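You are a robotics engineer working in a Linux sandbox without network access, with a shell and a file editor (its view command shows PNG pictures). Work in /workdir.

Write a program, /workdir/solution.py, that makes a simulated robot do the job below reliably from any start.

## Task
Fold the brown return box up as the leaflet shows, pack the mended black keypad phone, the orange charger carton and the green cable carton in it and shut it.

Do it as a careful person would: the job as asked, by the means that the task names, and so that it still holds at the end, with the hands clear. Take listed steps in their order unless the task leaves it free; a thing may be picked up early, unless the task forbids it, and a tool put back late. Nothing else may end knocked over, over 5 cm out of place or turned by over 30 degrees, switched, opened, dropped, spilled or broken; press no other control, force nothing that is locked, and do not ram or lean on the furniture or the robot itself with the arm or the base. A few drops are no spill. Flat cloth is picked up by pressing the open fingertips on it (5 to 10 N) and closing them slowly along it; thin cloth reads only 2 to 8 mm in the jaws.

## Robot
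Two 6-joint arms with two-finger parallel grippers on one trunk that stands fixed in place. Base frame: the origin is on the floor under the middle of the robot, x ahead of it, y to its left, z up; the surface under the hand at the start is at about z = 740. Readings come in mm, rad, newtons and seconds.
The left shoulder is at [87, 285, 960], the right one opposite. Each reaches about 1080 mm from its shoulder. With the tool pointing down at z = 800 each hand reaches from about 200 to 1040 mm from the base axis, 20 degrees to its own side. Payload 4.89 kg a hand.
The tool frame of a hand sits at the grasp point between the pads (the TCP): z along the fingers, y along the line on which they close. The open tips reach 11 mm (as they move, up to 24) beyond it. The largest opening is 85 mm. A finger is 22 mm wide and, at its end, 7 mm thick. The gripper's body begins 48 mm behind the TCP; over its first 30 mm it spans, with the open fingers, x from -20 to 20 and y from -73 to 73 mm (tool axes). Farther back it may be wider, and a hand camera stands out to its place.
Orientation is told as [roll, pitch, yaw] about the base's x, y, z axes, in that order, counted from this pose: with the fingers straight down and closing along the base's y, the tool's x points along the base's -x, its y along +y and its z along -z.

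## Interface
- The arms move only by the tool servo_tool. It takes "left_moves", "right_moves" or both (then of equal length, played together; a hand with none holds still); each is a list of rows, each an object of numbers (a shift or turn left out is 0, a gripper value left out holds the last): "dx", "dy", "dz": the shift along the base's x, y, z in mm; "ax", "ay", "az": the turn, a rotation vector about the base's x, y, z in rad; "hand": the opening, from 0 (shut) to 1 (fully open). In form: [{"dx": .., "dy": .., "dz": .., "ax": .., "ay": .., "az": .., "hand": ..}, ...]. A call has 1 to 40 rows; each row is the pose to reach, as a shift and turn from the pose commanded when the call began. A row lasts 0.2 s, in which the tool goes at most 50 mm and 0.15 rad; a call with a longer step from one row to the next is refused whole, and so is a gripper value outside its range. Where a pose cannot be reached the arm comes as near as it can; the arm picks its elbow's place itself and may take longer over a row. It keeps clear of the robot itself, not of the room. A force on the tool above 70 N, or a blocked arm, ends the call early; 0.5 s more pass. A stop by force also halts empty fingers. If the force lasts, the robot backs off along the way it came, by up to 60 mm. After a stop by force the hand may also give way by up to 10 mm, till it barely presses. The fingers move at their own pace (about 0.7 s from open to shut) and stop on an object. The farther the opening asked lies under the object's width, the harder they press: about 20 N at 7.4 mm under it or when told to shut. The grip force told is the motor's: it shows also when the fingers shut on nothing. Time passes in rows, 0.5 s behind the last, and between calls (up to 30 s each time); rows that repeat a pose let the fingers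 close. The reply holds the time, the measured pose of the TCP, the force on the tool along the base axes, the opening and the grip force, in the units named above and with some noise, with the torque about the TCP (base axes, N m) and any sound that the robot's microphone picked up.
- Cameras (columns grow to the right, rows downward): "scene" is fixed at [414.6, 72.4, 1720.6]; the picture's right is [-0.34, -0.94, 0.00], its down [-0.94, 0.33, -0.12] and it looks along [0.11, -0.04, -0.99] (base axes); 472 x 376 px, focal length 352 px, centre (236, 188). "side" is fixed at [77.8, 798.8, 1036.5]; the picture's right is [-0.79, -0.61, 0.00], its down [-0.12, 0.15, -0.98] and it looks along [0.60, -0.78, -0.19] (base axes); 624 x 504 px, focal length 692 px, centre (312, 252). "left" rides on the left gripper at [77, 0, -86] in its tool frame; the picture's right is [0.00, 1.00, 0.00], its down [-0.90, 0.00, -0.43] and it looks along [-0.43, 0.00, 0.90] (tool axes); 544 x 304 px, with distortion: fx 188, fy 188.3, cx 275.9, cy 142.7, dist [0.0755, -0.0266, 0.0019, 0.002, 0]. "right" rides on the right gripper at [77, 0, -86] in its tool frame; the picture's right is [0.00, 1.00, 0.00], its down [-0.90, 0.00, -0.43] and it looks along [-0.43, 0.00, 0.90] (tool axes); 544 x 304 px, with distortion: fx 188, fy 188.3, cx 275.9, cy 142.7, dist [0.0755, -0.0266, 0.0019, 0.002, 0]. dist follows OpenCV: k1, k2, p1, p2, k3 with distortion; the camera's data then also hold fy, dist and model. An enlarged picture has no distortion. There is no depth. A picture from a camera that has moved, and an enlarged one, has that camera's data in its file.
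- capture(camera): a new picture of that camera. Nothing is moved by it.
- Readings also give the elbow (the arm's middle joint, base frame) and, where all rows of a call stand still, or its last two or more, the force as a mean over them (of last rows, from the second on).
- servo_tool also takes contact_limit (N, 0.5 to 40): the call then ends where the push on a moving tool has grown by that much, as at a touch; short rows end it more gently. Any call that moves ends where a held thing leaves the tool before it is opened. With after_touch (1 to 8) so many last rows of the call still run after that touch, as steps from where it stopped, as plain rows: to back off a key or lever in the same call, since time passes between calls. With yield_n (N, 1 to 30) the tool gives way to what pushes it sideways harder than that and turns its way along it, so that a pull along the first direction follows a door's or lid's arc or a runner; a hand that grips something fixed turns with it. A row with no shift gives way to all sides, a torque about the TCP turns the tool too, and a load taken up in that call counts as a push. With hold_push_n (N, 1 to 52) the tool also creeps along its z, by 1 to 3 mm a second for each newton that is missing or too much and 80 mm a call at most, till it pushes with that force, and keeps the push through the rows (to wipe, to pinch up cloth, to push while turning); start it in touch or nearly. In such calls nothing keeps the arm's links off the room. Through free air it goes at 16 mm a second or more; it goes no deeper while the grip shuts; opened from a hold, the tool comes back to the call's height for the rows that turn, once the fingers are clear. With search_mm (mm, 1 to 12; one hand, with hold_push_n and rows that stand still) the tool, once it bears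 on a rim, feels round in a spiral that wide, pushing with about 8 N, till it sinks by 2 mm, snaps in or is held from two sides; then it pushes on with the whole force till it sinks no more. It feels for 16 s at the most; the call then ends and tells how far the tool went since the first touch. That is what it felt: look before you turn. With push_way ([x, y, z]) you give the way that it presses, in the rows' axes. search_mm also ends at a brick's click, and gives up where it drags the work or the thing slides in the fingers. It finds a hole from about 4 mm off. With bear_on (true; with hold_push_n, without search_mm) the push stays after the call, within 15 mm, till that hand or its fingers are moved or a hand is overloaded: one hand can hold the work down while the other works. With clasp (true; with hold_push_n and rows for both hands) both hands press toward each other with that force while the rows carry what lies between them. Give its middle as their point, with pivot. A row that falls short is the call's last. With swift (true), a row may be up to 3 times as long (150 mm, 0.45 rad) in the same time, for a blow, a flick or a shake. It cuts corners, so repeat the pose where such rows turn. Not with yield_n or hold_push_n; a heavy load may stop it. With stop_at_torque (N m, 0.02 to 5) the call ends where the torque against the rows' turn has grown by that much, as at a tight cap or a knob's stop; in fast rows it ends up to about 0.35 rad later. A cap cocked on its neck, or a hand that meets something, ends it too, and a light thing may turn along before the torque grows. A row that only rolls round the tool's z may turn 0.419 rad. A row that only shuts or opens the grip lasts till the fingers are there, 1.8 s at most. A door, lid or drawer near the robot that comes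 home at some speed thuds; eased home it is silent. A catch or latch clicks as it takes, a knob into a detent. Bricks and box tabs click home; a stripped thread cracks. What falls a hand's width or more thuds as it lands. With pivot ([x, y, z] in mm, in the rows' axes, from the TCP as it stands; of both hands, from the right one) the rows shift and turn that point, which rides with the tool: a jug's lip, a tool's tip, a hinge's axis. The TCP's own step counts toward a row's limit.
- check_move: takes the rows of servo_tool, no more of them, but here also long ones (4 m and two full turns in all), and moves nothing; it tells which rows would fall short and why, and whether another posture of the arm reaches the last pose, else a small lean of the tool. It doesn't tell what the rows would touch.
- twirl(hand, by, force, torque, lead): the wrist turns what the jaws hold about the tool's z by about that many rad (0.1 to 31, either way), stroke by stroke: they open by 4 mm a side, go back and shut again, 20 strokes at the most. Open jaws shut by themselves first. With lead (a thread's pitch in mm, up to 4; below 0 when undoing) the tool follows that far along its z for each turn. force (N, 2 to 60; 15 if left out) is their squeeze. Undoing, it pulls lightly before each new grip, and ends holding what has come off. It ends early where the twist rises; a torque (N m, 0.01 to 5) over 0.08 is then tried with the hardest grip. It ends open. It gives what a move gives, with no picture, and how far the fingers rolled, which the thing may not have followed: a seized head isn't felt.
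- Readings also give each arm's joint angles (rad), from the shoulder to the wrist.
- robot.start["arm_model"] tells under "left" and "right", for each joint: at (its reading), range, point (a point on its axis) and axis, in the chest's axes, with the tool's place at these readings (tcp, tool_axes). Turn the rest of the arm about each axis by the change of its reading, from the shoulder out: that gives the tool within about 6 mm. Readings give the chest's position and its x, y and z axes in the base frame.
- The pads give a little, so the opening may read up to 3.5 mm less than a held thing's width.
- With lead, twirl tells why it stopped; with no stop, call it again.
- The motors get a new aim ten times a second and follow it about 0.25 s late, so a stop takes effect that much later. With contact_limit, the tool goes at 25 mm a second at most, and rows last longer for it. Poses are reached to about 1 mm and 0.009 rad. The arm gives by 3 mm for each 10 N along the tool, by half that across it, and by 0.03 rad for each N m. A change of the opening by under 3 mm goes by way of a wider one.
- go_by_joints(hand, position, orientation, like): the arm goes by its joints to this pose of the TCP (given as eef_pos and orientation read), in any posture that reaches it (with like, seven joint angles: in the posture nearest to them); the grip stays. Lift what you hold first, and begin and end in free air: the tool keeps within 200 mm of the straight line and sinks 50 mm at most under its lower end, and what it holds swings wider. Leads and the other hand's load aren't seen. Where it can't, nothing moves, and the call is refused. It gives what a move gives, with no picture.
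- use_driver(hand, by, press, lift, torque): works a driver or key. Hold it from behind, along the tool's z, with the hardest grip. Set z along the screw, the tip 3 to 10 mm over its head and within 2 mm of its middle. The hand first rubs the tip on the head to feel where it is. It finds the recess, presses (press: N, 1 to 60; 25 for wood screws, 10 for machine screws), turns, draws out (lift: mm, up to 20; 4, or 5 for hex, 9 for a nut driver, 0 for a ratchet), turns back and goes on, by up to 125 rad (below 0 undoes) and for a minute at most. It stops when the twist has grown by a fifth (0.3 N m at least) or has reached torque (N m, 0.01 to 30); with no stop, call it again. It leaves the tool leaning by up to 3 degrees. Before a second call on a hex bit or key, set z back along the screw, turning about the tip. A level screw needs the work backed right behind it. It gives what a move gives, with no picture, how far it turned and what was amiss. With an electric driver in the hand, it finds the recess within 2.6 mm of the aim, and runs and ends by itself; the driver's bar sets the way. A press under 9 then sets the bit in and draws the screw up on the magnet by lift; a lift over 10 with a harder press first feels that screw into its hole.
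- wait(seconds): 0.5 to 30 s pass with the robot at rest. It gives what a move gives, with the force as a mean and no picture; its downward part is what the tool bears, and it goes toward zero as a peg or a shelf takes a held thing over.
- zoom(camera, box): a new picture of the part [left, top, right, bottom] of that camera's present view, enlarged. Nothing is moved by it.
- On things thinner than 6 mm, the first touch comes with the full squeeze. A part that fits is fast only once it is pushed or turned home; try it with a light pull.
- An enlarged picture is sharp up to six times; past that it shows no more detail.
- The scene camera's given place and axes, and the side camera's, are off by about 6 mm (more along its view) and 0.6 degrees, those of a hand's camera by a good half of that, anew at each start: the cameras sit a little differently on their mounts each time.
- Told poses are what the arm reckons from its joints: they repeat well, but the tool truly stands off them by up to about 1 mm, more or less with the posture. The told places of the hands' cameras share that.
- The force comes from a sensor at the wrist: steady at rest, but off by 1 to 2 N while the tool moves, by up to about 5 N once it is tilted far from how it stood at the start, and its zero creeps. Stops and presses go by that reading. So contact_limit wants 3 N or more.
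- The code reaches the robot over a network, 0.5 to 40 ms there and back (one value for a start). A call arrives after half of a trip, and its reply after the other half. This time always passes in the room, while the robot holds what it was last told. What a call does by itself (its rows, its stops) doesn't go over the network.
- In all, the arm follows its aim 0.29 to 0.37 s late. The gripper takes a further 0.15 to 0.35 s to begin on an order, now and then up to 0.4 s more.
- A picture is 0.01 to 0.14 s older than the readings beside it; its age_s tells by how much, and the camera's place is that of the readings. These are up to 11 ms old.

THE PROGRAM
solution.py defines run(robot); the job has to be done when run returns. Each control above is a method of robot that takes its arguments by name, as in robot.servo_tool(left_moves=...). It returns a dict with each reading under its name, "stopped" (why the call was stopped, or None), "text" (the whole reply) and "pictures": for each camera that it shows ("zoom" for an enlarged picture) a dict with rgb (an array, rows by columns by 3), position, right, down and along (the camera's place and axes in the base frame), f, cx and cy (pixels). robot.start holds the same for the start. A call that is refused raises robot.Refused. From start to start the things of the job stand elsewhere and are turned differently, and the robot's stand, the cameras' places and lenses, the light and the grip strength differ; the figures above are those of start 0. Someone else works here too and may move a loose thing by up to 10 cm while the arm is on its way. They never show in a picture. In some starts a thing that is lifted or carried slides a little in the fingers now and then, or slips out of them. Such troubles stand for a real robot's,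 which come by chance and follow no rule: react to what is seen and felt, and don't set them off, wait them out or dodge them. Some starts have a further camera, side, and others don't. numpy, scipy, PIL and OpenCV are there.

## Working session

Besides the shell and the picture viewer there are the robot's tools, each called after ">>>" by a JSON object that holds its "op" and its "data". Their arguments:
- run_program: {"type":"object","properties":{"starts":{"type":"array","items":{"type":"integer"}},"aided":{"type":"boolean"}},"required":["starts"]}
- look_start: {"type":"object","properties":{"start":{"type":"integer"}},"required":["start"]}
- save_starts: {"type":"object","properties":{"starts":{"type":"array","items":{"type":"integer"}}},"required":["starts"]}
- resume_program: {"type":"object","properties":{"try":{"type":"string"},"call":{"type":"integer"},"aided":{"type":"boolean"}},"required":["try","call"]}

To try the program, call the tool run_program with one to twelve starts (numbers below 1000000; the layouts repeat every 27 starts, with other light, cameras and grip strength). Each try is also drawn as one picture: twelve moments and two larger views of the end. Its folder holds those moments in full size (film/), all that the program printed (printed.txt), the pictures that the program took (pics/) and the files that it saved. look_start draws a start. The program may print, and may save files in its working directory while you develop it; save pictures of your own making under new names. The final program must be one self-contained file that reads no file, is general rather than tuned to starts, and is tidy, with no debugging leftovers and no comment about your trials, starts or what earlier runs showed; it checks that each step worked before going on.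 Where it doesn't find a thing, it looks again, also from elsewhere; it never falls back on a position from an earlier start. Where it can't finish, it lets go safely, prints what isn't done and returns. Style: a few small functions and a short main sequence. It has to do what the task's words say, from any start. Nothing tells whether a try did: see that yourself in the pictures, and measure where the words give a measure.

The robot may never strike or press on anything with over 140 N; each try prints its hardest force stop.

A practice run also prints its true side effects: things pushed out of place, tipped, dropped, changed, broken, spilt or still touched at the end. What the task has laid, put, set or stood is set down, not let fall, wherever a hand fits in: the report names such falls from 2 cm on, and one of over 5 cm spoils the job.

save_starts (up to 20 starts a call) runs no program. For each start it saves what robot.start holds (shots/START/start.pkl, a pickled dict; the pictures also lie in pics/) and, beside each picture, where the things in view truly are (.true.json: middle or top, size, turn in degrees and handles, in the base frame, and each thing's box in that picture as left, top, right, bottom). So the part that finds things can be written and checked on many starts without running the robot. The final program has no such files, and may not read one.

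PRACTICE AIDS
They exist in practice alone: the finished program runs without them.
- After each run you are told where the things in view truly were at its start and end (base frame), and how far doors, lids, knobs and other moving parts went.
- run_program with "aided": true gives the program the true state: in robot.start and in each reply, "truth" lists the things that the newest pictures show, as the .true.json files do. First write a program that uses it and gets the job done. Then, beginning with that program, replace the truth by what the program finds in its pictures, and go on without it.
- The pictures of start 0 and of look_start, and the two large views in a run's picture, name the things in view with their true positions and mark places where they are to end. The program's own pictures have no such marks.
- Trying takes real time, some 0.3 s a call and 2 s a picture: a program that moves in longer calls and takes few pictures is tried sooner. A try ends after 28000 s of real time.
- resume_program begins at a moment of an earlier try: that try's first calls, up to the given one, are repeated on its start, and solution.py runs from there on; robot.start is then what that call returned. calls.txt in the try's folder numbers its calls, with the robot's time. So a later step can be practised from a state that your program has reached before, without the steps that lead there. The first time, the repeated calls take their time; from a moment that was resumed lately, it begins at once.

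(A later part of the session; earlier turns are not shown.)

View /workdir/runs/085_start207/film.png

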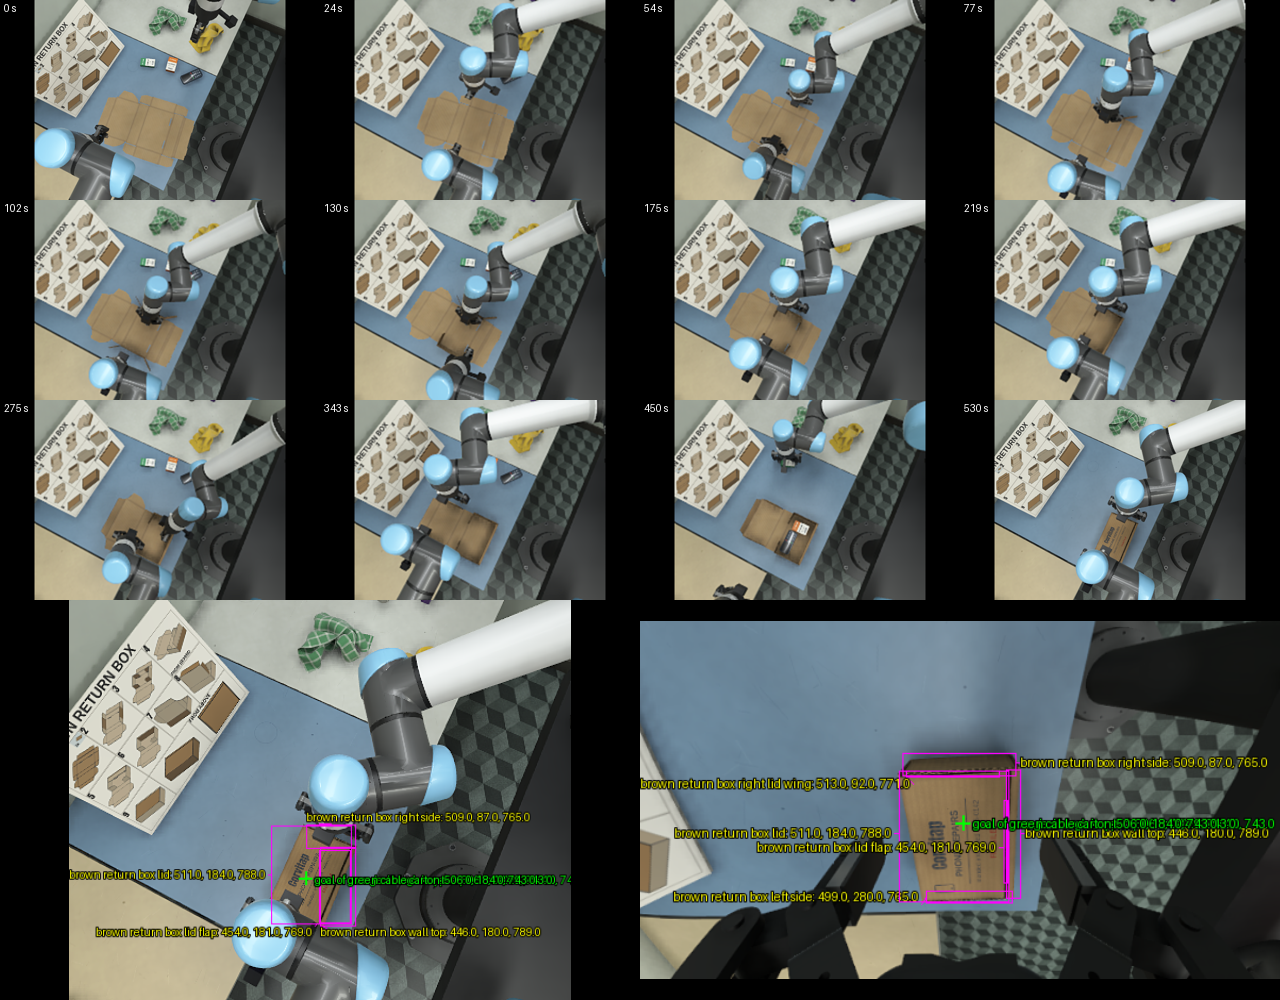

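```bash
cd /workdir; sed -n 1,360p solution.py
```

```text
"""Folds the return box as its leaflet shows, packs the phone and the two cartons in it and shuts it.

Everything is found with the hands' cameras. One hand holds the card down while the shut fingers of the
other fold it, and each step is looked at before the next. Lengths are in mm, angles in degrees.
"""
from collections import namedtuple
from contextlib import suppress
from functools import partial

import cv2
import numpy as np
from scipy.optimize import least_squares
from scipy.spatial.transform import Rotation

SIDE = {"left": 1, "right": -1}
OTHER = {"left": "right", "right": "left"}
DOWN = np.diag([-1.0, 1.0, -1.0])  # the tool's axes at orientation [0, 0, 0]
OPEN = 85.0
TABLE = 740.0


class Missed(Exception):
    """A step went wrong, and may be tried again."""


class Failed(Exception):
    """The job can't be finished."""


def require(condition, otherwise):
    if not condition:
        raise Missed(otherwise)


# ---------------------------------------------------------------- frames and arms

def vec(*xs):
    return np.array(xs, float)


def polar(radius, angle):
    return radius * vec(np.cos(np.radians(angle)), np.sin(np.radians(angle)))


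def turn(x=0.0, y=0.0, z=0.0):
    """Rotation matrix of a rotation vector."""
    return Rotation.from_rotvec([x, y, z], degrees=True).as_matrix()


def wrapped(angle, period=360):
    return (angle + period / 2) % period - period / 2


def tip_reach(gap):
    """How far the fingertips stand beyond the TCP at this opening."""
    return float(np.interp(gap, [0, 20, 40, 60, 85], [24, 24, 22.3, 18.8, 11]))


class Frame:
    """A level frame, on the table unless a height is given."""

    def __init__(self, x, y, yaw=0.0, z=TABLE):
        self.origin, self.yaw, self.axes = vec(x, y, z), yaw, turn(z=yaw)

    def world(self, p):
        return np.asarray(p, float) @ self.axes.T + self.origin

    def local(self, p):
        return (np.asarray(p, float) - self.origin) @ self.axes

    def near(self, other, mm, degrees, period=360):
        return np.linalg.norm((self.origin - other.origin)[:2]) < mm and abs(wrapped(self.yaw - other.yaw, period)) < degrees

    def pose(self, point, yaw=0.0, lean=(0, 0), gap=0.0, touch=(0, 0)):
        """The pose of a hand whose fingertips are at `point`: their middle, or the spot `touch` (x, y) beside it.
        The hand's body leans by so many degrees toward x and y."""
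        tilt = turn(-lean[1], lean[0])
        tcp = vec(*point) - tilt @ vec(*touch, -tip_reach(gap))
        return self.world(tcp), self.axes @ tilt @ turn(z=yaw) @ DOWN, gap


class Arms:
    """Both arms, moved through lists of poses (position, axes, opening)."""

    def __init__(self, robot):
        self.robot, self.state, self.clicks = robot, robot.start, 0
        self.aim = {hand: self.pose(hand) for hand in SIDE}

    def pose(self, hand):
        axes = Rotation.from_euler("xyz", self.state[hand + "_orientation"]).as_matrix() @ DOWN
        return vec(*self.state[hand + "_eef_pos"]), axes, self.state[hand + "_opening"]

    def force(self, hand):
        return vec(*self.state[hand + "_contact_force"])

    def above_aim(self, hand):
        return self.pose(hand)[0][2] - self.aim[hand][0][2]

    def note(self, reply):
        self.state = reply
        self.clicks += reply["text"].partition("heard:")[2].count("click")

    def wait(self, seconds):
        self.note(self.robot.wait(seconds=seconds))

    def steps(self, hand, poses, speed):
        """The way through the poses, cut into rows of 0.2 s at `speed` mm/s."""
        rows, (p, axes, _) = [], self.aim[hand]
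        for q, new_axes, gap in poses:
            spin = Rotation.from_matrix(new_axes @ axes.T).as_rotvec()
            n = max(1, int(np.ceil(max(np.linalg.norm(q - p) / (0.2 * speed), np.linalg.norm(spin) / 0.14) - 0.01)))
            for t in np.arange(1, n + 1) / n:
                rows.append((p + (q - p) * t, Rotation.from_rotvec(spin * t).as_matrix() @ axes, gap))
            p, axes = q, new_axes
        return rows

    def row(self, hand, pose):
        p, axes, _ = self.aim[hand]
        numbers = [*(pose[0] - p), *Rotation.from_matrix(pose[1] @ axes.T).as_rotvec(), np.clip(pose[2] / OPEN, 0, 1)]
        return dict(zip(("dx", "dy", "dz", "ax", "ay", "az", "hand"), map(float, numbers)))

    def move(self, speed=230.0, touch=None, **ways):
        """Moves the hands named through their poses. With `touch` (N) it ends at a touch and tells if there was one."""
        for hand, poses in ways.items():
            p, axes, gap = self.aim[hand]
            if np.trace(poses[0][1] @ axes.T) < -0.85:  # a half turn has to go by the middle of the wrist's range
                self.go(hand, (p, DOWN, gap))
        rows = {hand: self.steps(hand, poses, speed) for hand, poses in ways.items()}
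        count = max(map(len, rows.values()))
        for first in range(0, count, 40):
            call = {"contact_limit": touch} if touch else {}
            for hand, way in rows.items():
                part = [way[i * len(way) // count] for i in range(count)][first:first + 40]
                call[hand + "_moves"] = [self.row(hand, pose) for pose in part]
                self.aim[hand] = part[-1]
            self.note(self.robot.servo_tool(**call))
            stopped, short = self.state["stopped"], "hand out of reach" in self.state["text"]
            if stopped or short:
                for hand in SIDE if stopped else ways:
                    self.aim[hand] = (*self.pose(hand)[:2], self.aim[hand][2])
                if stopped and "as much as was asked" in stopped:
                    return True
                raise Missed(stopped or "a pose is out of reach")
        return False

    def go(self, hand, *poses, **options):
        return self.move(**{hand: poses}, **options)

    def both(self, way, **options):
        """Moves both hands; `way` gives the poses for the left (1) and the right (-1) one."""
        return self.move(**{hand: way(s) for hand, s in SIDE.items()}, **options)

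    def shifted(self, hand, by, gap=None):
        p, axes, old_gap = self.aim[hand]
        return p + by, axes, old_gap if gap is None else gap

    def rise(self, height=110):
        """Takes the hands that are lower straight up to this height over the table."""
        lack = {hand: TABLE + height - self.aim[hand][0][2] for hand in SIDE}
        ways = {hand: [self.shifted(hand, vec(0, 0, mm))] for hand, mm in lack.items() if mm > 5}
        if ways:
            self.move(150, **ways)

    def let_go(self):
        """Sets down what the right hand may still hold, and takes the hands up."""
        (p, axes, gap), opening = self.aim["right"], self.pose("right")[2]
        if opening > gap + 4:
            self.go("right", (vec(*p[:2], TABLE + 20), axes, gap), touch=4)
            self.go("right", self.shifted("right", 0, opening + 8))
        self.rise()


# ---------------------------------------------------------------- the box and the goods
# The box's frame lies under the middle of its floor; x runs toward the lid, y to the left.

FLOOR_X, FLOOR_Y, WALL, CARD = 61.5, 96.5, 47.0, 3.0
EAR_X, FRONT = 58.2, 98.9  # FRONT: from the front wall's crease to the inner wall's edge
LID, LIP, WING_Y = 113.0, 38.5, 92.0  # LIP: the width of the lid's flap and wings
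FLAP_X = FLOOR_X + WALL + LID
MIDDLE = vec(48, 0, 0)  # of the flat blank


def strip(x0, x1, y0, y1=None):
    """The outline of a panel that lies evenly about the x axis."""
    return [(x0, y0), (x1, y1 or y0), (x1, -(y1 or y0)), (x0, -y0)]


PANELS = {  # name: the panel it hangs on, a point of the crease, the crease's axis, the outline
    "floor": (None, (0, 0), (0, 0), strip(-FLOOR_X, FLOOR_X, FLOOR_Y)),
    "front wall": ("floor", (-FLOOR_X, 0), (0, 1), strip(-FLOOR_X, -108.6, 98.7)),
    "wall top": ("front wall", (-108.6, 0), (0, 1), strip(-108.6, -115.6, 94)),
    "inner wall": ("wall top", (-115.6, 0), (0, 1), strip(-115.6, -160.4, 91)),
    "back wall": ("floor", (FLOOR_X, 0), (0, -1), strip(FLOOR_X, 108.5, FLOOR_Y)),
    "lid": ("back wall", (108.5, 0), (0, -1), strip(108.5, FLAP_X, 92.8)),
    "flap": ("lid", (FLAP_X, 0), (0, -1), strip(FLAP_X, 259.7, 87, 74.5)),
}
LEFT_PANELS = {
    "side": ("floor", (0, FLOOR_Y), (1, 0), [(-58.5, 96.5), (58.5, 96.5), (58.5, 143.7), (-58.5, 143.7)]),
    "back ear": ("{} side", (EAR_X, 0), (0, -1), [(58, 100), (112.7, 100), (112.7, 131), (93, 141.8), (58, 141.8)]),
    "front ear": ("{} side", (-EAR_X, 0), (0, 1), [(-58, 100), (-117.7, 100), (-117.7, 131), (-97.5, 141.8), (-58, 141.8)]),
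    "wing": ("lid", (0, WING_Y), (1, 0), [(215, 92), (199, 130.7), (157, 130.7), (131, 116), (120, 105), (115, 92)]),
    "tab": ("inner wall", (0, 0), (0, 0), [(-160, 37), (-163.5, 37), (-163.5, 70), (-160, 70)]),
}
PANELS.update({f"{hand} {name}": (parent.format(hand), vec(1, s) * crease, vec(s, 1) * axis, vec(1, s) * outline)
               for hand, s in SIDE.items() for name, (parent, crease, axis, outline) in LEFT_PANELS.items()})

# A grip: the hand's yaw against the good's long side, the width between the fingers, and how far ahead of the good's
# middle and how high their tips are. A good's spot is its place and yaw in the box, where its grip has room.
Grip = namedtuple("Grip", "twist span ahead low")
Good = namedtuple("Good", "name colour length width height grip spot")
GOODS = [Good("phone", "black", 104, 45, 16, Grip(0, 45, -8, 3), (25, 30, 90)),
         Good("charger carton", "orange", 68, 44, 24, Grip(0, 44, -13, 11), (1, -50, 0)),
         Good("cable carton", "green", 70, 38, 18, Grip(-90, 70, 0, 6), (-23, 25, 90))]


def prism(outline, height):
    return np.array([(x, y, z) for z in (0, height) for x, y in outline], float)


def body(good):
    return prism(strip(-good.length / 2, good.length / 2, good.width / 2), good.height)


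def panels(box, folds):
    """The corners of each panel, with the creases at these angles."""
    placed, solids = {None: (box.axes, box.origin)}, []
    for name, (parent, crease, axis, outline) in PANELS.items():
        (axes, shift), hinge = placed[parent], vec(*crease, CARD / 2)
        bend = turn(*vec(*axis) * folds.get(name, 0))
        placed[name] = axes, shift = axes @ bend, axes @ (hinge - bend @ hinge) + shift
        solids.append(prism(outline, CARD) @ axes.T + shift)
    return solids


def blank_at(middle, yaw):
    """The frame of the blank that has its middle here."""
    return Frame(*(middle - turn(z=yaw) @ MIDDLE)[:2], yaw)


# ---------------------------------------------------------------- seeing

CELL = 3.0  # of the map of the table
MAP = np.stack(np.meshgrid(np.arange(120, 1020, CELL), np.arange(-480, 540, CELL), TABLE, indexing="ij"), -1)[:, :, 0]


def grown(mask, by):
    """The mask grown by so many cells, or shrunk if that is negative."""
    disc = cv2.getStructuringElement(cv2.MORPH_ELLIPSE, (2 * abs(by) + 1,) * 2)
    return (cv2.dilate if by > 0 else cv2.erode)(mask.astype(np.uint8), disc) > 0


def solid(mask):
    """The mask without its thin lines and specks."""
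    return grown(grown(mask, -2), 2)


def patch_sizes(mask):
    """The size of the patch of the mask that each cell belongs to."""
    _, labels, stats, _ = cv2.connectedComponentsWithStats(mask.astype(np.uint8))
    return stats[labels, cv2.CC_STAT_AREA] * mask


def largest(mask):
    sizes = patch_sizes(mask)
    return mask & (sizes == sizes.max())


def cells_between(low, high):
    return ((MAP[..., :2] >= low) & (MAP[..., :2] <= high)).all(2)


def footprint(solids):
    """The cells of the map under these convex bodies."""
    mask = np.zeros(MAP.shape[:2], np.uint8)
    for corners in solids:
        cv2.fillConvexPoly(mask, cv2.convexHull(np.round((corners - MAP[0, 0])[:, 1::-1] / CELL).astype(np.int32)), 1)
    return mask > 0


class Camera:
    """What is learnt about a hand's camera: the table's colour in it, and how far it sits off its told place."""

    def __init__(self):
        self.tint, self.error = None, np.zeros(6)

    def colours(self, rgb):
        """Warmth, greenness and brightness of each pixel against those of the table, on log scales."""
        r, g, b = np.log(cv2.GaussianBlur(rgb.astype(np.float32), (0, 0), 0.7) + 4).transpose(2, 0, 1)
        colours = np.dstack([r - b, 2 * g - r - b, (r + g + b) / 3])
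        lit = colours[(colours[..., 2] > 4.1) & (abs(colours[..., 1] - 0.07) < 0.2)]
        if self.tint is None:  # the table is the bluest of the large areas
            levels = np.arange(-0.8, 0.3, 0.02)
            warmth = next((w for w in levels if np.sum(abs(lit[:, 0] - w) < 0.05) > 0.025 * r.size), -0.35) + 0.04
        else:
            warmth = self.tint[0]
        table = lit[abs(lit[:, 0] - warmth) < 0.12]
        if self.tint is None or len(table) > 0.03 * r.size:
            self.tint = np.median(table, 0)
        return (colours - self.tint).transpose(2, 0, 1)


class View:
    """A picture from a hand's camera, sorted into colours."""

    def __init__(self, picture, camera, gap):
        self.camera, self.position = camera, vec(*picture["position"])
        self.axes = np.array([picture[way] for way in ("right", "down", "along")])
        f, cx, cy = (picture[name] for name in ("f", "cx", "cy"))
        self.lens = np.array([[f, 0, cx], [0, picture.get("fy", f), cy], [0, 0, 1]])
        self.distortion = vec(*picture.get("dist", [0] * 5))
        warm, green, light = camera.colours(picture["rgb"])
        rows, columns = np.indices(warm.shape)
        down, aside = (rows - cy) / f, abs(columns - cx) / f
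        fingers = down > 0.03 + gap / 800 + 0.4 * np.maximum(aside - 0.15 - gap / 230, 0)
        fingers &= (aside > gap / 280) | (down > 0.6)
        plain = abs(green) < 0.25
        table = (abs(warm) < 0.18) & plain & (light > -0.6)
        card = (warm > 0.6) & (warm < 1.0) & plain & (light > -1.1)
        sheet = patch_sizes(solid(card)) > 1500  # in bright light a carton's orange is as pale as card
        ground = sheet | solid(table & (warm < 0.15 + 0.16 * light) & (picture["rgb"].min(2) < 220))
        thing = solid(~(ground | fingers))
        self.masks = {"table": table, "bare": solid(table & (warm + green < 0.17)),
                      "card": card, "ground": ground, "thing": thing,
                      "orange": thing & (warm > np.interp(light, [-0.6, -0.15], [1.05, 0.88])) & (light > -1.1),
                      "green": thing & (green > 0.45) & (light > -1.1),
                      "black": thing & (light < -0.6) & (warm < 0.55)}

    def project(self, points):
        """Where points of the room appear in a picture of focal length 1 without distortion."""
        error = self.camera.error
        inside = ((points - self.position) @ self.axes.T + error[:3]) @ turn(*error[3:]).T
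        return inside[..., :2] / np.maximum(inside[..., 2:], 10)

    def sample(self, points, *names):
        """Whether the picture shows these colours at these points of the room."""
        rays = self.project(points).reshape(-1, 2).clip(-1.6, 1.6)
        pixels = cv2.projectPoints(np.c_[rays, np.ones(len(rays))], np.zeros(3), np.zeros(3), self.lens, self.distortion)[0]
        x, y = np.round(pixels[:, 0]).astype(int).T
        height, width = self.masks["table"].shape
        within = (x >= 0) & (x < width) & (y >= 0) & (y < height) & (abs(rays) < 1.6).all(1)
        return [(within & self.masks[name][y % height, x % width]).reshape(points.shape[:-1]) for name in names]

    def border(self, inner, outer):
        """Points of the picture where two colours meet."""
        y, x = np.nonzero(grown(self.masks[inner], 2) & grown(self.masks[outer], 2))
        pixels = np.c_[x, y][::3].astype(float)
        return cv2.undistortPoints(pixels[:, None], self.lens, self.distortion)[:, 0] if len(x) else np.zeros((0, 2))

    def outside(self, solids, points):
        """How many pixels the points lie outside the outline of the convex bodies."""
        nearest = np.full(len(points), np.inf)
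        for corners in solids:
            flat = self.project(corners)
            hull = flat[cv2.convexHull(flat.astype(np.float32), returnPoints=False)[:, 0]]
            normals = (np.roll(hull, -1, 0) - hull)[:, ::-1] * (1, -1)
            normals /= np.linalg.norm(normals, axis=1, keepdims=True) + 1e-12
            nearest = np.minimum(nearest, (points @ normals.T - (hull * normals).sum(1)).max(1))
        return nearest * self.lens[0, 0]
```

```bash
cd /workdir; sed -n 360,700p solution.py
```

```text
class Borders:
    """The borders between two colours in some views, to which the outline of a shape is fitted."""

    def __init__(self, views, inner, outer, around, within):
        self.points = [(view, view.border(inner, outer)) for view in views]
        self.points = [(view, points[abs(view.outside(around, points)) < within]) for view, points in self.points]

    def gaps(self, solids):
        return np.concatenate([view.outside(solids, points) for view, points in self.points])

    def misfit(self, solids, scale=2.0):
        gaps = self.gaps(solids) / scale
        return gaps / np.sqrt(1 + gaps ** 2)

    def share(self, solids):
        """The share of the border near the bodies that lies on their outline."""
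        gaps = abs(self.gaps(solids))
        return np.sum(gaps < 2.5) / (np.sum(gaps < 10) + 20)

    def fit(self, shape, guess, doubt):
        """Changes the numbers in `guess` till the bodies that `shape` makes of them match the borders."""
        numbers = guess = vec(*guess)
        for scale in (6, 1.5):
            numbers = least_squares(lambda n: np.r_[self.misfit(shape(n), scale), (n - guess) / doubt], numbers,
                                    x_scale=doubt, ftol=1e-4, max_nfev=25).x
        return numbers


def chart(views, *names, height=0.0):
    """Maps that tell where the views show these colours, so high over the table."""
    return np.any([view.sample(MAP + vec(0, 0, height), *names) for view in views], axis=0)


def search(score, ring_score, shape, yaws):
    """The frame in which the footprint of `shape` covers most of one score, and a ring round it most of the other."""
    centre, found = (150, 170), []
    for yaw in yaws:
        mask = footprint(shape(Frame(*MAP[centre][:2], yaw)))
        ring = grown(mask, 5) & ~mask
        reach = abs(np.argwhere(ring) - centre).max()
        part = np.s_[centre[0] - reach:centre[0] + reach + 1, centre[1] - reach:centre[1] + reach + 1]
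        match = sum(cv2.filter2D(np.float32(values), -1, np.float32(pattern[part]), borderType=cv2.BORDER_CONSTANT)
                    for values, pattern in ((score, mask), (ring_score, ring)))
        found.append((match.max(), Frame(*MAP.reshape(-1, 3)[match.argmax(), :2], yaw)))
    return max(found, key=lambda pair: pair[0])[1]


def search_box(views, folds, yaws):
    card, table = 1.0 * chart(views, "card", "table")
    return search(card - table, table - card, lambda frame: panels(frame, folds), yaws)


def fit_box(views, box, folds, creases=()):
    """Fits the box, and the angles of the creases named, to the views. Returns them, or None if it doesn't fit."""
    folds, borders = dict(folds), Borders(views, "card", "table", panels(box, folds), 60)
    box = Frame(*borders.fit(lambda n: panels(Frame(*n), folds), [*box.origin[:2], box.yaw], vec(50, 50, 20)))
    for name in creases:
        cost = lambda angle: np.sum(borders.misfit(panels(box, {**folds, name: angle})) ** 2) + abs(angle - folds[name]) / 8
        folds[name] = min(range(-45, 106, 3), key=cost)
    loose = [name for name in ("back wall", "lid", "flap", "left wing", "right wing") if name in folds]
    state = lambda n: (Frame(*n[:3]), {**folds, **dict(zip(loose, n[3:]))})
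    found = state(borders.fit(lambda n: panels(*state(n)), [*box.origin[:2], box.yaw, *map(folds.get, loose)],
                              vec(50, 50, 20, *[5] * len(loose))))
    return found if borders.share(panels(*found)) > 0.85 else None


def find_box(views, box, folds, creases):
    """Fits the box where it was last, with the creases at the angles expected or half of them; or else round the best
    match on the map, which raised panels blur."""
    def guesses():
        yield box, {**folds, **creases}
        yield box, {**folds, **{name: angle / 2 for name, angle in creases.items()}}
        rough = search_box(views, {**folds, **creases}, box.yaw + np.arange(-45, 46, 3))
        for x in (0, -25, 25, -50, 50):
            yield Frame(*rough.world((x, 0, 0))[:2], rough.yaw), {**folds, **creases}
    return next(filter(None, (fit_box(views, *guess, creases) for guess in guesses())), None)


def calibrate(views, cameras, box):
    """Fits the cameras' errors to views of the flat blank from different sides."""
    def shape(numbers):
        for camera, error in zip(cameras, numbers[3:].reshape(-1, 6)):
            camera.error = error
        return panels(Frame(*numbers[:3]), {})
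    doubt = np.r_[50, 50, 20, np.tile([1.5, 1.5, 1.5, 0.15, 0.15, 0.15], len(cameras))]
    borders = Borders(views, "card", "table", panels(box, {}), 24)
    solids = shape(borders.fit(shape, np.r_[box.origin[:2], box.yaw, np.zeros(6 * len(cameras))], doubt))
    return borders.share(solids) > 0.75


def find_good(views, good, area, box):
    """The frame of a good, if the views show it in that area of the map."""
    foreign = [other.colour for other in GOODS if other.colour not in (good.colour, "black")]
    ground = chart(views, "ground")[0] | chart(views, "ground", height=good.height)[0]
    thing, own, *others = 1.0 * (chart(views, "thing", good.colour, *foreign, height=good.height) & area & ~ground)
    shape = lambda frame: [frame.world(body(good))]
    rough = search(thing + 2 * own - ground - 4 * sum(others), ground - thing, shape, range(-90, 90, 10))
    z = TABLE + CARD * all(abs(box.local(rough.origin)[:2]) < (FLOOR_X, FLOOR_Y))
    borders = Borders(views, "thing", "ground", shape(rough), 12)
    found = Frame(*borders.fit(lambda n: shape(Frame(*n, z)), [*rough.origin[:2], rough.yaw], vec(10, 10, 10)), z)
    top = footprint(shape(found))
    return found if own[top].mean() > 0.06 and thing[top].mean() > 0.4 and borders.share(shape(found)) > 0.35 else None


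# ---------------------------------------------------------------- what is known of the room
# A station is where the left hand takes a picture: x, y, z, yaw and lean. The right hand mirrors it.

WIDE = [(0, 240, 380, -90, -8), (0, 110, 380, -90, 0)]
CLOSE = [(0, 100, 170, -90, 0), (-20, 125, 200, 0, 0), (-30, 150, 200, 60, 0)]


class Scene:
    """Looks at the table, and keeps what was last seen of it, of the box and its creases, and of the goods."""

    def __init__(self, robot):
        self.arms, self.cameras = Arms(robot), {hand: Camera() for hand in SIDE}
        self.box, self.folds, self.goods, self.views = None, {}, {}, []
        self.corners, self.leaflet = None, None

    def pictures(self, *hands):
        self.arms.wait(0.5)
        shots = {hand: self.arms.robot.capture(camera=hand)["pictures"][hand] for hand in hands}
        return [View(shot, self.cameras[hand], self.arms.pose(hand)[2]) for hand, shot in shots.items()]

    def visit(self, spot, stations):
        """The views from these stations over a spot of the table."""
        views, frame = [], Frame(*spot[:2])
        self.arms.rise()
        for x, y, z, yaw, lean in stations:
            self.arms.both(lambda s: [frame.pose((x, y * s, z), yaw * s, (0, lean * s), OPEN)])
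            views += self.pictures(*SIDE)
        return views

    def survey(self):
        """Finds the flat blank, learns the cameras' errors from it and maps the table."""
        for x in (530, 450, 580):
            wide = self.visit((x, 30), WIDE)
            self.box = search_box(wide, {}, range(-180, 180, 4))
            close = self.visit(self.box.world(MIDDLE), CLOSE)
            found = calibrate(close, self.cameras.values(), self.box) and fit_box(close, self.box, {})
            if found:
                self.box = found[0]
                self.map_table(wide)
                return self.find_goods(GOODS, wide)
        raise Failed("the flat box isn't to be seen")

    def map_table(self, views):
        """Finds the table's edges, where long rows and columns of it end, and the part that the leaflet hides."""
        (table, bare), blank = chart(views, "table", "bare"), footprint(panels(self.box, {}))
        x, y = MAP[(bare | blank).sum(1) > 100, 0, 0], MAP[0, (bare | blank).sum(0) > 100, 1]
        require(len(x) and len(y), "the table isn't to be seen")
        self.corners = vec(x[0], y[0]), vec(MAP[bare.sum(1) > 20, 0, 0][-1], y[-1])
        hidden = cells_between(*self.corners) & ~solid(table) & ~grown(blank, 3)
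        self.leaflet = footprint([MAP[hidden & grown(largest(grown(hidden, -9)), 13)]])

    def area(self):
        """Where goods may lie; they can reach over onto the table to the right."""
        return cells_between(self.corners[0] - (-6, 70), self.corners[1] - 6) & ~grown(self.leaflet, 2)

    def find_goods(self, goods, views=None):
        for x in (self.corners[0][0] + 250, 450, 580):
            views = views or self.visit((max(x, 450), 30), WIDE)
            found = {good: find_good(views, good, self.area(), self.box) for good in goods}
            self.goods.update({good: place for good, place in found.items() if place})
            goods, views = [good for good in goods if not found[good]], None
            if not goods:
                return
        raise Failed(f"the {goods[0].name} isn't to be seen")

    def look(self, creases=(), x=MIDDLE[0]):
        """Finds the box anew and measures the creases named; `creases` tells the angles that are expected."""
        for station in CLOSE + WIDE:
            self.views = self.visit(self.box.world((x, 0, 0)), [station])
            found = find_box(self.views, self.box, self.folds, dict(creases))
            if found:
                self.box, self.folds = found
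                return
        raise Failed("the box isn't to be seen")

    def off_leaflet(self, box):
        """The frame, brought toward the robot till the blank and the fingers at its sides clear the leaflet."""
        near = grown(self.leaflet, 4)
        while (footprint(carried(box)) & near).any():
            box = Frame(box.origin[0] - CELL, box.origin[1], box.yaw)
        return box

    def work_place(self, before=195, behind=0):
        """Where the box is folded: within easy reach, with so much table before its middle and room behind its flap."""
        front, y = self.corners[0][0], min(self.corners[1][1] - 185, 220)
        x = np.clip(430, front + before, front + 230)
        return Frame(self.off_leaflet(Frame(x + behind, y)).origin[0] - behind, y)


def carried(box):
    """The flat blank with the fingers that carry it."""
    return panels(box, {}) + [box.world(prism(strip(20, 56, 172), 0))]


# ---------------------------------------------------------------- moving the goods, with the right hand

def gripping(grip, place, up, gap):
    """The pose of the hand that holds a good so far above this place."""
    hand = Frame(*place.origin[:2], place.yaw + grip.twist, place.origin[2])
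    return *hand.pose((grip.ahead, 0, grip.low + up), gap=grip.span)[:2], min(gap, OPEN)


def hover(scene, good):
    """Goes over the good, and follows it till a picture shows it right under the hand."""
    for _ in range(5):
        place = scene.goods[good]
        place = Frame(*place.origin[:2], wrapped(place.yaw + good.grip.twist, 180) - good.grip.twist)
        scene.arms.move(left=[scene.work_place().pose((0, 260, 200), -90, gap=OPEN)],
                        right=[gripping(good.grip, place, 85, OPEN)])
        nearby = cells_between(place.origin[:2] - 170, place.origin[:2] + 170)
        found = find_good(scene.pictures("right"), good, scene.area() & nearby, scene.box)
        if not found:
            scene.find_goods([good])
            continue
        scene.goods[good] = Frame(*found.origin[:2], place.yaw + wrapped(found.yaw - place.yaw, 180), found.origin[2])
        if found.near(place, 20, 20, 180):
            return
    raise Missed(f"the {good.name} isn't where it was seen")


def neighbours(scene, good):
    """The cells of the map that the other goods and the box's walls take up."""
    goods = [place.world(body(other)) for other, place in scene.goods.items() if other != good]
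    walls = [panel for panel in panels(scene.box, scene.folds) if panel[:, 2].max() > TABLE + 30]
    return footprint(goods) | grown(footprint(walls), 3)


def free_grip(scene, good):
    """The grip that leaves the open fingers most room; the good's own if that is as free as any."""
    place, taken = scene.goods[good], neighbours(scene, good)
    sides = [(0, good.width, good.length), (90, good.length, good.width)]
    grips = [Grip(wrapped(place.yaw + twist, 180) - place.yaw, span, share * side, good.grip.low)
             for share in (0, -0.2, 0.2, -0.35, 0.35, -0.48, 0.48) for twist, span, side in sides if span < OPEN]

    def crowding(grip):
        fingers = prism(strip(grip.ahead - 13, grip.ahead + 13, grip.span / 2 + 19), 0)
        return np.sum(taken & footprint([Frame(*place.origin[:2], place.yaw + grip.twist).world(fingers)]))
    return min([good.grip, *grips], key=crowding)


def set_down(arms, grip, way):
    """Carries a good through the places, each at its height, and lowers it. Tells whether it came all the way down."""
    at = lambda place, up: gripping(grip, place, up, grip.span - 9)
    arms.go("right", at(*way[0]), speed=120)
    arms.go("right", *[at(*point) for point in way[1:]], at(*way[-1]), speed=200)
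    arms.go("right", at(way[-1][0], -2), touch=4)
    return arms.pose("right")[0][2] < at(way[-1][0], 8)[0][2]


def move_good(scene, good, grip, *way):
    """Picks up the good under the hand and sets it down at the end of the way, or puts it back if there is no room."""
    arms, place, wide = scene.arms, scene.goods[good], min(grip.span + 16, OPEN)
    by_walls = scene.folds and scene.box.local(place.origin)[1] > -170
    way = [(place, 85 if by_walls else 32), *way]
    arms.go("right", gripping(grip, *way[0], wide))
    if arms.go("right", gripping(grip, place, 0, wide), touch=6):
        with suppress(Failed):
            scene.find_goods([other for other in GOODS if scene.goods[other].origin[2] == TABLE])
        raise Missed(f"the fingers have no room at the {good.name}")
    arms.go("right", gripping(grip, place, 0, grip.span - 9))
    held = abs(arms.pose("right")[2] - grip.span) < 5
    arrived = held and set_down(arms, grip, way)
    if held and not arrived:
        set_down(arms, grip, way[::-1])
    arms.go("right", arms.shifted("right", 0, grip.span + 6 if arrived else wide))
    require(arrived, f"the {good.name} found no room" if held else f"the {good.name} wasn't gripped")
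    scene.goods[good] = way[-1][0]


def park(scene, good, zone):
    """Sets the good on the nearest free spot outside the zone."""
    hover(scene, good)
    grip, taken = free_grip(scene, good), grown(neighbours(scene, good), 4) | grown(scene.leaflet, 8)
    taken |= ~cells_between(scene.corners[0] + (25, -10), scene.corners[1])
    distance = np.linalg.norm(MAP - scene.goods[good].origin, axis=2) / 1000
    goal = search(1 - distance - 100 * (taken | grown(zone, 3)), -20.0 * taken,
                  lambda frame: [frame.world(body(good))], vec(-45, 0, 45) - grip.twist)
    move_good(scene, good, grip, (goal, 56 if scene.folds else 32))
    scene.arms.rise()


def pack(scene, good):
    hover(scene, good)
    if free_grip(scene, good) != good.grip:
        park(scene, good, footprint(panels(scene.box, scene.folds)))
        hover(scene, good)
    x, y, yaw = good.spot
    at = lambda y: Frame(*scene.box.world((x, y, 0))[:2], scene.box.yaw + yaw, TABLE + CARD)
    move_good(scene, good, good.grip, (at(-175), 56), (at(y), 56))


def in_box(scene, good):
    """Whether the last look showed the good's colour on the box's floor."""
    inside = footprint([scene.box.world(prism(strip(-FLOOR_X + 10, FLOOR_X - 6, FLOOR_Y - 3), 0))])
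    seen = np.sum(chart(scene.views, good.colour, height=good.height + CARD)[0] & inside) * CELL ** 2
    return seen > 0.1 * good.length * good.width


# ---------------------------------------------------------------- laying the blank out

def way_to(scene, goal):
    """Frames from the blank's place to the goal, turning about its middle; a step is one row for either hand."""
    start, end, yaw = scene.box.world(MIDDLE), goal.world(MIDDLE), wrapped(scene.box.yaw)
    count = int(max(np.linalg.norm(end - start) / 20, abs(yaw) / 5)) + 2
    return [scene.off_leaflet(blank_at(start + t * (end - start), yaw * (1 - t))) for t in np.linspace(0, 1, count)]


def carry_blank(scene, way, flip):
    """Squeezes the flat blank between the narrow sides of the shut fingers and moves it along the way."""
    arms, table = scene.arms, {1: 0, -1: 0}  # the height at which either hand feels the table
    yaw = min(90, -90, key=lambda yaw: sum(abs(wrapped(frame.yaw + yaw)) for frame in way))

    def at(s, frame, clear, z):
        point = (38, flip * s * (FLOOR_Y + WALL + clear), table[s] + z)
        lean = np.clip((335 - frame.world(point)[0]) / 5, 0, 10) * frame.axes[0, :2]  # keeps a near arm off the trunk
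        return frame.pose(point, yaw, lean, touch=(0, -11 * flip * s))

    def stop_at(*points, speed=230):
        for clear, z in points:
            arms.both(lambda s: [at(s, scene.box, clear, z)], speed=speed)

    def aside(s):
        return [(vec(at(s, scene.box, 0, 0)[0][0], scene.box.world(MIDDLE)[1] + 140 * s, TABLE + 160), DOWN, 0)]
    arms.both(aside)
    stop_at((4, 80), (4, 7))
    stop_at((4, -3), speed=6)
    table.update({s: max(arms.above_aim(hand) - 3, -1.5) for hand, s in SIDE.items()})
    try:
        stop_at((4, 0.3), (-4.5, 0.3), (-4.5, 4), speed=12)  # tips that bear on the table would jam
        for leg in np.array_split(way, len(way) // 7 + 1):
            squeeze = flip * (arms.force("left") - arms.force("right")) @ scene.box.axes[:, 1] / 2
            require(squeeze > 2.5, "the blank isn't between the hands")
            arms.both(lambda s: [at(s, frame, -4.5, 4) for frame in leg])
            scene.box = leg[-1]
        stop_at((-4.5, 1.5), speed=12)
    finally:
```

```bash
cd /workdir; sed -n 700,1030p solution.py
```

```text
    finally:
        arms.move(30, **{hand: [arms.shifted(hand, scene.box.axes @ (0, 12 * flip * s, 4))] for hand, s in SIDE.items()})
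    arms.rise()
    arms.both(aside)


def lay_out(scene):
    """Brings the blank to the work place with its front wall toward the robot, after moving goods out of its way."""
    goal = scene.work_place()
    for _ in range(15):
        way = way_to(scene, goal)
        zone = footprint([solid for frame in [scene.box, *way] for solid in carried(frame)])
        zone = grown(zone, 4) | footprint([goal.world(prism(strip(-190, 295, 178), 0))])
        blocking = [good for good in GOODS if (footprint([scene.goods[good].world(body(good))]) & zone).any()]
        try:
            if blocking:
                park(scene, blocking[0], zone)
                continue
            if scene.box.near(goal, 12, 4):
                return
            if -110 < way[0].yaw < 85:
                carry_blank(scene, way, 1)
            else:  # too far for the arms: the hands take it the other way round for a first part
                carry_blank(scene, [frame for frame in way if not -98 < frame.yaw < 73], -1)
        except Missed as why:
            print("trouble:", why)
            scene.arms.let_go()
        scene.look()
    raise Failed("the blank isn't laid out")


# ---------------------------------------------------------------- folding

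class Flap:
    """A flap whose crease lies on the table, and the hand that pushes it with the narrow side of its shut fingers."""

    def __init__(self, scene, hand, crease, out, width):
        self.arms, self.box, self.hand = scene.arms, scene.box, hand
        self.crease, self.out, self.width = vec(*crease), vec(*out), width

    def at(self, away, z, lean=0.0):
        return self.box.pose((*(self.crease + away * self.out), z), -90 * self.out[1], lean * self.out, touch=-11 * self.out)

    def arc(self, angle, radius, z=0.0, lean=0.0):
        return self.at(*polar(radius, angle) + (0, z), lean)

    def go(self, *poses, **options):
        self.arms.go(self.hand, *poses, **options)

    def hold(self, spot, yaw, lean, depth=6):
        """The other hand presses the card to the table at this spot, and this one comes down beside the flap."""
        holder, at = OTHER[self.hand], lambda z: self.box.pose((*spot, z), yaw, lean)
        self.arms.move(**{holder: [at(90)], self.hand: [self.at(self.width + 10, 90)]})
        self.arms.go(holder, at(45), at(12), speed=120)
        self.arms.go(holder, *map(at, (9, 7, 5, 3, 0, -depth)), speed=25)
        require(self.arms.force(holder)[2] > 8, "the card isn't held down")
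        self.go(self.at(self.width + 10, 6))

    def catch(self, push):
        """Sets the fingertips on the table and presses them on the edge. Returns how far out and how high they are."""
        rest = self.arms.force(self.hand)
        self.go(self.at(self.width + 8, -3), speed=6)
        low = max(self.arms.above_aim(self.hand) - 3.3, -1.5)  # they may be beyond the table's edge
        self.go(self.at(self.width + 8, low))
        reach = self.width - push / 2.5
        for _ in range(4):
            self.go(self.at(reach, low), speed=25)
            felt = (self.arms.force(self.hand) - rest) @ self.box.axes[:, :2] @ self.out
            reach += (felt - push) / 2.5
            if felt > 0.7 * push:
                return reach, low
        raise Missed("the flap's edge wasn't felt")

    def lift(self, push, lean=20):
        """Lifts the flat flap by friction on its edge, far enough for it to stay off the table."""
        reach, low = self.catch(push)
        up = [self.arc(angle, reach, low, np.interp(angle, [20, 50], [0, lean])) for angle in range(0, 56, 5)]
        self.go(*up, speed=40)
        self.go(self.arc(45, self.width + 2, 0, lean / 2), self.arc(30, self.width + 8),
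                self.at(self.width + 10, 12), self.at(self.width + 10, 6), speed=100)

    def fold(self, most, seconds=0):
        """Gets under the lifted flap and folds it far past the upright, since it springs back."""
        over = lambda angle: self.arc(angle, self.width - 9, 2.5)
        self.go(*[self.arc(angle, self.width - 1.5, -9) for angle in (25, 35, 45, 60, 75, 90)],
                *map(over, range(105, most - 14, 10)), speed=60)
        for angle in (most - 10, most):
            if self.arms.force(self.hand)[2] < 22:
                self.go(over(angle), speed=40)
        if seconds:
            self.arms.wait(seconds)
        self.go(*map(over, range(most - 15, 100, -15)), self.arc(80, self.width - 4), self.arc(55, self.width + 6),
                self.at(self.width, 90), speed=120)


def fold_side(scene, hand):
    s = SIDE[hand]
    side = Flap(scene, hand, (0, s * FLOOR_Y), (0, s), WALL)
    side.hold((0, -42 * s), 90 * s, (0, -20 * s))
    if scene.folds.get(hand + " side", 0) < 15:
        side.lift(10)
    side.fold(165, 3)


def fold_ears(scene, hand):
    """Sweeps the fingers round the creases of a side's ears, low down, and then sets that side upright again."""
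    arms, box, s = scene.arms, scene.box, SIDE[hand]
    Flap(scene, hand, (0, s * FLOOR_Y), (0, s), WALL).hold((0, -42 * s), 90 * s, (0, -20 * s))

    def at(end, angle, z=9.0, clear=0.0):
        c, n = polar(1, angle)
        off, lean = 1.5 + 11 * abs(n) + 7 * abs(c) + clear, np.interp(angle, [60, 150], [1, 0])
        point = (end * (EAR_X + 30 * c + off * n), s * (99 - 30 * n + off * c), z)
        return box.pose(point, 0, lean * vec(7 + end, 20 * s))
    for end in (1, -1):
        arms.go(hand, at(end, 0, 90, 48))
        sweep = [at(end, angle) for angle in np.linspace(0, 165, 10)]
        arms.go(hand, at(end, 0, 9, 48), at(end, 0, 9, 20), *sweep, speed=110)
        arms.go(hand, *[at(end, angle) for angle in (140, 115, 90, 70, 70)], at(end, 70, 40), at(end, 70, 90), speed=200)
    beside = lambda y, z: box.pose((0, s * y, z), 0, (0, 12 * s), touch=(0, -7 * s))
    arms.go(hand, beside(125, 90))
    arms.go(hand, beside(125, 30), beside(110, 30), beside(FLOOR_Y + 1, 30), beside(FLOOR_Y + 1, 30), speed=110)
    arms.go(hand, beside(115, 30), beside(120, 90))


def at_front(box, *points, edge=1, lean=0):
    """Poses of the right hand that bring its fingertips' far (1) or near (-1) edge to these points (x, z)."""
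    return [box.pose((x, -42, z), 0, (lean, -15), touch=(11 * edge, 0)) for x, z in points]


def fold_front(scene):
    front = Flap(scene, "right", (-FLOOR_X, -24), (-1, 0), FRONT)
    front.hold((15, -5), -90, (20, 15), 9)
    if scene.folds.get("front wall", 0) < 35:
        roll_front(front, flat=scene.folds.get("inner wall", 0) < 15)
    else:
        raise_rolled_front(scene.arms, scene.box)
    push_tabs(scene.arms, scene.box)


def roll_front(front, flat):
    """Raises the front wall, rolls its top and the inner wall over the ears and gets behind the inner wall's edge."""
    along = partial(at_front, front.box)
    if flat:
        reach, low = front.catch(6)
        curl = [(0.5, 5), (1.5, 10), (3, 16), (7, 25), (15, 36), (28, 45)]
        front.go(*[front.at(reach - inward, low + z) for inward, z in curl], speed=50)
        front.go(front.at(85, 38), front.at(106, 25), front.at(108, 15), *along((-170, 5)), speed=100)
    front.go(*along((-156, 5), (-149, 14), (-141, 28), (-129, 43), (-116, 55), (-100, 64), (-84, 72), (-69, 75),
                    (-54, 75), (-41, 72), (-30, 65)), speed=60)
    front.go(*along((-25, 56), (-22, 49), (-14, 47), (-6, 45), (-2, 38), (-2, 28), (-4, 20)), speed=40)
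    front.go(*along((-6, 15), (-7, 5), (-16, 5)), speed=40)


def raise_rolled_front(arms, box):
    """Sets up a wall that has sprung open. The right hand bears on its top till the left stands behind the inner wall."""
    holder = lambda x, y, z: box.pose((x, y, z), -90, (20, 15))
    arms.go("right", *at_front(box, (-110, 25), (-85, 40), (-67, 46), (-65, 50), (-59, 53), (-55, 53), (-53, 45)), speed=40)
    arms.go("left", holder(15, -5, 12), holder(0, 15, 11), holder(-21, 15, 10), speed=60)
    arms.go("left", *[holder(-21, 15, z) for z in (9, 7, 5, 3, 0, -9)], speed=25)
    arms.go("right", *at_front(box, (-53, 65), (4, 65), (4, 8), (4, 8), (-24, 8)), speed=60)


def push_tabs(arms, box):
    """Pushes the inner wall's foot till its tabs stand over their slots, and presses it down."""
    foot, top = partial(at_front, box, edge=-1, lean=4), partial(at_front, box, edge=0)
    for x in range(-48, -80, -3):
        arms.go("right", *foot((x, np.interp(x, (-57, -48), (8, 5.5)))), speed=25)
        wall = x + (arms.pose("right")[0] - arms.aim["right"][0]) @ box.axes[:, 0]  # the box gives way a little
        if wall < -57 and arms.force("right") @ box.axes[:, 0] > 22:
            break
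    arms.go("right", *foot((x + 5, 6), (wall + 12, 6)), speed=15)
    arms.go("right", *foot((wall + 20, 8), (wall + 25, 70)), *top((wall - 2, 70)), speed=100)
    arms.go("right", *top((wall - 2, 52), (wall - 2, 39)), speed=30)


def square_tray(scene):
    """Takes the tray by its front wall and sets it straight, with room behind it for the lid."""
    arms, box, goal = scene.arms, scene.box, scene.work_place(130, 38)
    at = lambda frame, z, gap: frame.pose((-58, 0, z), 90, (0, -10), gap)
    arms.move(left=[box.pose((20, 200, 170), -90, gap=OPEN)], right=[at(box, 90, 30)])
    arms.go("right", at(box, 55, 30))
    require(not arms.go("right", at(box, 20, 30), touch=8), "the fingers don't fit over the front wall")
    arms.go("right", at(box, 20, 0))
    arms.go("right", at(box, 21, 0), at(goal, 21, 0), at(goal, 20, 0), speed=100)
    arms.go("right", at(goal, 20, 30))
    scene.box = goal


def hold_lid(flap, depth=7):
    s = SIDE[OTHER[flap.hand]]
    flap.hold((175, 25 * s), -90 * s, (-10, 20 * s), depth)


def lift_lid_flap(scene):
    """Bends the lid's flap off the table, so that a finger can get under the lid."""
    flap = Flap(scene, "left", (FLAP_X, 25), (1, 0), LIP)
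    hold_lid(flap, 12)
    flap.lift(16, 10)


def raise_back(scene):
    """Folds the back wall up, then lays the lid back on the table, where its wings can be folded."""
    back = Flap(scene, "left", (FLOOR_X, 40), (1, 0), WALL + LID + LIP)
    back.hold((-15, -25), 0, (-12, -20))
    up = [(3.8, 192), (10, 191), (20, 191), (30, 191), (45, 192), (60, 193), (75, 194), (90, 194), (100, 194)]
    away = [(90, 194), (80, 194), (65, 196), (52, 203), (45, 220), (50, 240)]
    back.go(*[back.arc(*point, -9) for point in up], speed=100)
    back.go(*[back.arc(*point, -9) for point in away], speed=200)

    def inside(angle, radius):
        x, z = polar(radius, angle)
        return scene.box.pose((FLOOR_X + x, 30, z), -90, (-10, 20))
    back.go(back.arc(65, 240), inside(80, 220), inside(80, 150), inside(72, 113.5))
    back.go(*[inside(angle, 113.5) for angle in (60, 45, 30, 15, 6, 0, 0)], speed=100)


def fold_wing(scene, hand):
    s = SIDE[hand]
    wing = Flap(scene, hand, (178, s * WING_Y), (0, s), LIP)
    hold_lid(wing)
    if scene.folds.get(hand + " wing", 0) < 15:
        wing.lift(10)
    wing.fold(163, 3)


def fold_lid_flap(scene):
    flap = Flap(scene, "left", (FLAP_X, 40), (1, 0), LIP)
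    hold_lid(flap)
    flap.fold(120)


# ---------------------------------------------------------------- shutting

def on_lid(wall, lid, along, flap=0.0, down=0.0):
    """A point (x, z) on the outside of the lid, or so far down its flap, at these angles of the creases."""
    inside = vec(FLOOR_X, CARD / 2) + polar(WALL, wall) + polar(along, wall + lid) + polar(down, wall + lid + flap)
    return inside + polar(CARD / 2, wall + lid + flap - 90)


def shut_lid(scene):
    """The left hand brings the lid over. Then one of its fingers backs the box and the other presses the lid down,
    while the right hand tucks the flap in."""
    arms, box = scene.arms, scene.box
    behind = lambda p, lean=0: box.pose((p[0], 10, p[1]), 0, (lean, 15), touch=(-11, 0))
    before = lambda p: box.pose((p[0], -55, p[1]), 0, (-5, -15), touch=(11, 0))
    astride = lambda lean, x=62.5, z=42: box.pose((x, -40, z), -90, (lean, 3), OPEN, touch=(OPEN / 2, 0))
    rim = lambda x, z: box.pose((x, -70, z), 0, (-10, -25))
    under = lambda wall, lid, lean: behind(on_lid(wall, lid, LID) - polar(13, 90 - lean), lean)
    flap = lambda lid, angle: before(on_lid(90, lid, LID, angle, 22))
    arms.move(right=[rim(-58, 100), rim(-58, 60)], left=[behind((100, 195)), behind((245, 195), 5)])
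    arms.move(right=[rim(-58, 45)], left=[behind((248, 60), 12), behind((240, 12), 18)], speed=150)
    arms.go("left", behind((215, 16), 18), under(10, 8, 18), under(25, 11, 12), under(40, 13, 5), under(55, 15, 0),
            *[behind(on_lid(wall, lid, 98)) for wall, lid in ((70, 17), (80, 19), (90, 21), (90, 33), (90, 45))], speed=120)
    arms.go("right", rim(-58, 56), rim(-100, 65), before((-90, 100)))
    arms.go("left", *[behind(on_lid(90, lid, 98)) for lid in (52, 59, 66)], speed=60)
    arms.go("right", flap(58, 45), flap(66, 62), speed=80)
    arms.go("left", behind((-25, 115)), behind((50, 120), 10), astride(31, 80, 85), speed=150)
    arms.go("left", astride(31, 78, 44), astride(31), speed=80)
    arms.go("right", *[flap(66, angle) for angle in (75, 90, 100, 113)], speed=40)
    arms.move(right=[flap(71, 111), flap(77, 106)], left=[astride(18)], speed=30)
    arms.move(right=[before((-72, 54))], left=[astride(12)], speed=30)
    arms.move(right=[before((-90, 110))], left=[astride(12, 70, 32)], speed=80)


# ---------------------------------------------------------------- the job

def side_up(hand, ears):
    return {hand + " side": 90, hand + " back ear": ears, hand + " front ear": ears}


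def tabs_clicked(scene):
    return scene.arms.clicks > 0


def lid_level(scene):
    return scene.folds["back wall"] + scene.folds["lid"] > 172


Step = namedtuple("Step", "name action creases x check", defaults=({}, 0, lambda scene: True))
STEPS = [  # creases: the angles that the step leaves; x: where the box is looked at after it
    Step("fold the right side", partial(fold_side, hand="right"), side_up("right", -35)),
    Step("fold the left side", partial(fold_side, hand="left"), side_up("left", -35)),
    Step("fold the left ears", partial(fold_ears, hand="left"), side_up("left", 90)),
    Step("fold the right ears", partial(fold_ears, hand="right"), side_up("right", 90)),
    Step("fold the front wall", fold_front, {"front wall": 90, "wall top": 90, "inner wall": 90}, check=tabs_clicked),
    Step("set the tray straight", square_tray, {}, 100),
    Step("lift the lid's flap", lift_lid_flap, {"flap": 25}, 150),
    Step("fold the back wall", raise_back, {"back wall": 11, "flap": 25}, 150),
    Step("fold the left wing", partial(fold_wing, hand="left"), {"left wing": 90}, 150),
    Step("fold the right wing", partial(fold_wing, hand="right"), {"right wing": 90}, 150),
    Step("fold the lid's flap", fold_lid_flap, {"flap": 60}, 120),
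    *[Step("pack the " + good.name, partial(pack, good=good), check=partial(in_box, good=good)) for good in GOODS],
    Step("shut the lid", shut_lid, {"back wall": 90, "lid": 90}, check=lid_level),
]


def do(scene, step):
    """Does a step, and does it again if it went wrong or a look shows that it didn't work."""
    for _ in range(4):
        try:
            step.action(scene)
            smooth = True
        except Missed as why:
            print("trouble:", why)
            smooth = False
        scene.arms.let_go()
        scene.look(step.creases, step.x)
        folded = all(scene.folds[name] > max(angle - 20, angle / 2) for name, angle in step.creases.items() if angle > 0)
        if smooth and folded and step.check(scene):
            return
    raise Failed("I couldn't " + step.name)


def run(robot):
    scene, to_do = Scene(robot), list(STEPS)
    try:
        scene.survey()
        lay_out(scene)
        while to_do:
            do(scene, to_do[0])
            to_do.pop(0)
        print("the box is folded, packed and shut")
    except (Failed, Missed, robot.Refused) as why:
        print(f"{why}; not done:", ", ".join(step.name for step in to_do))
        with suppress(Missed, robot.Refused):
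            scene.arms.let_go()
```

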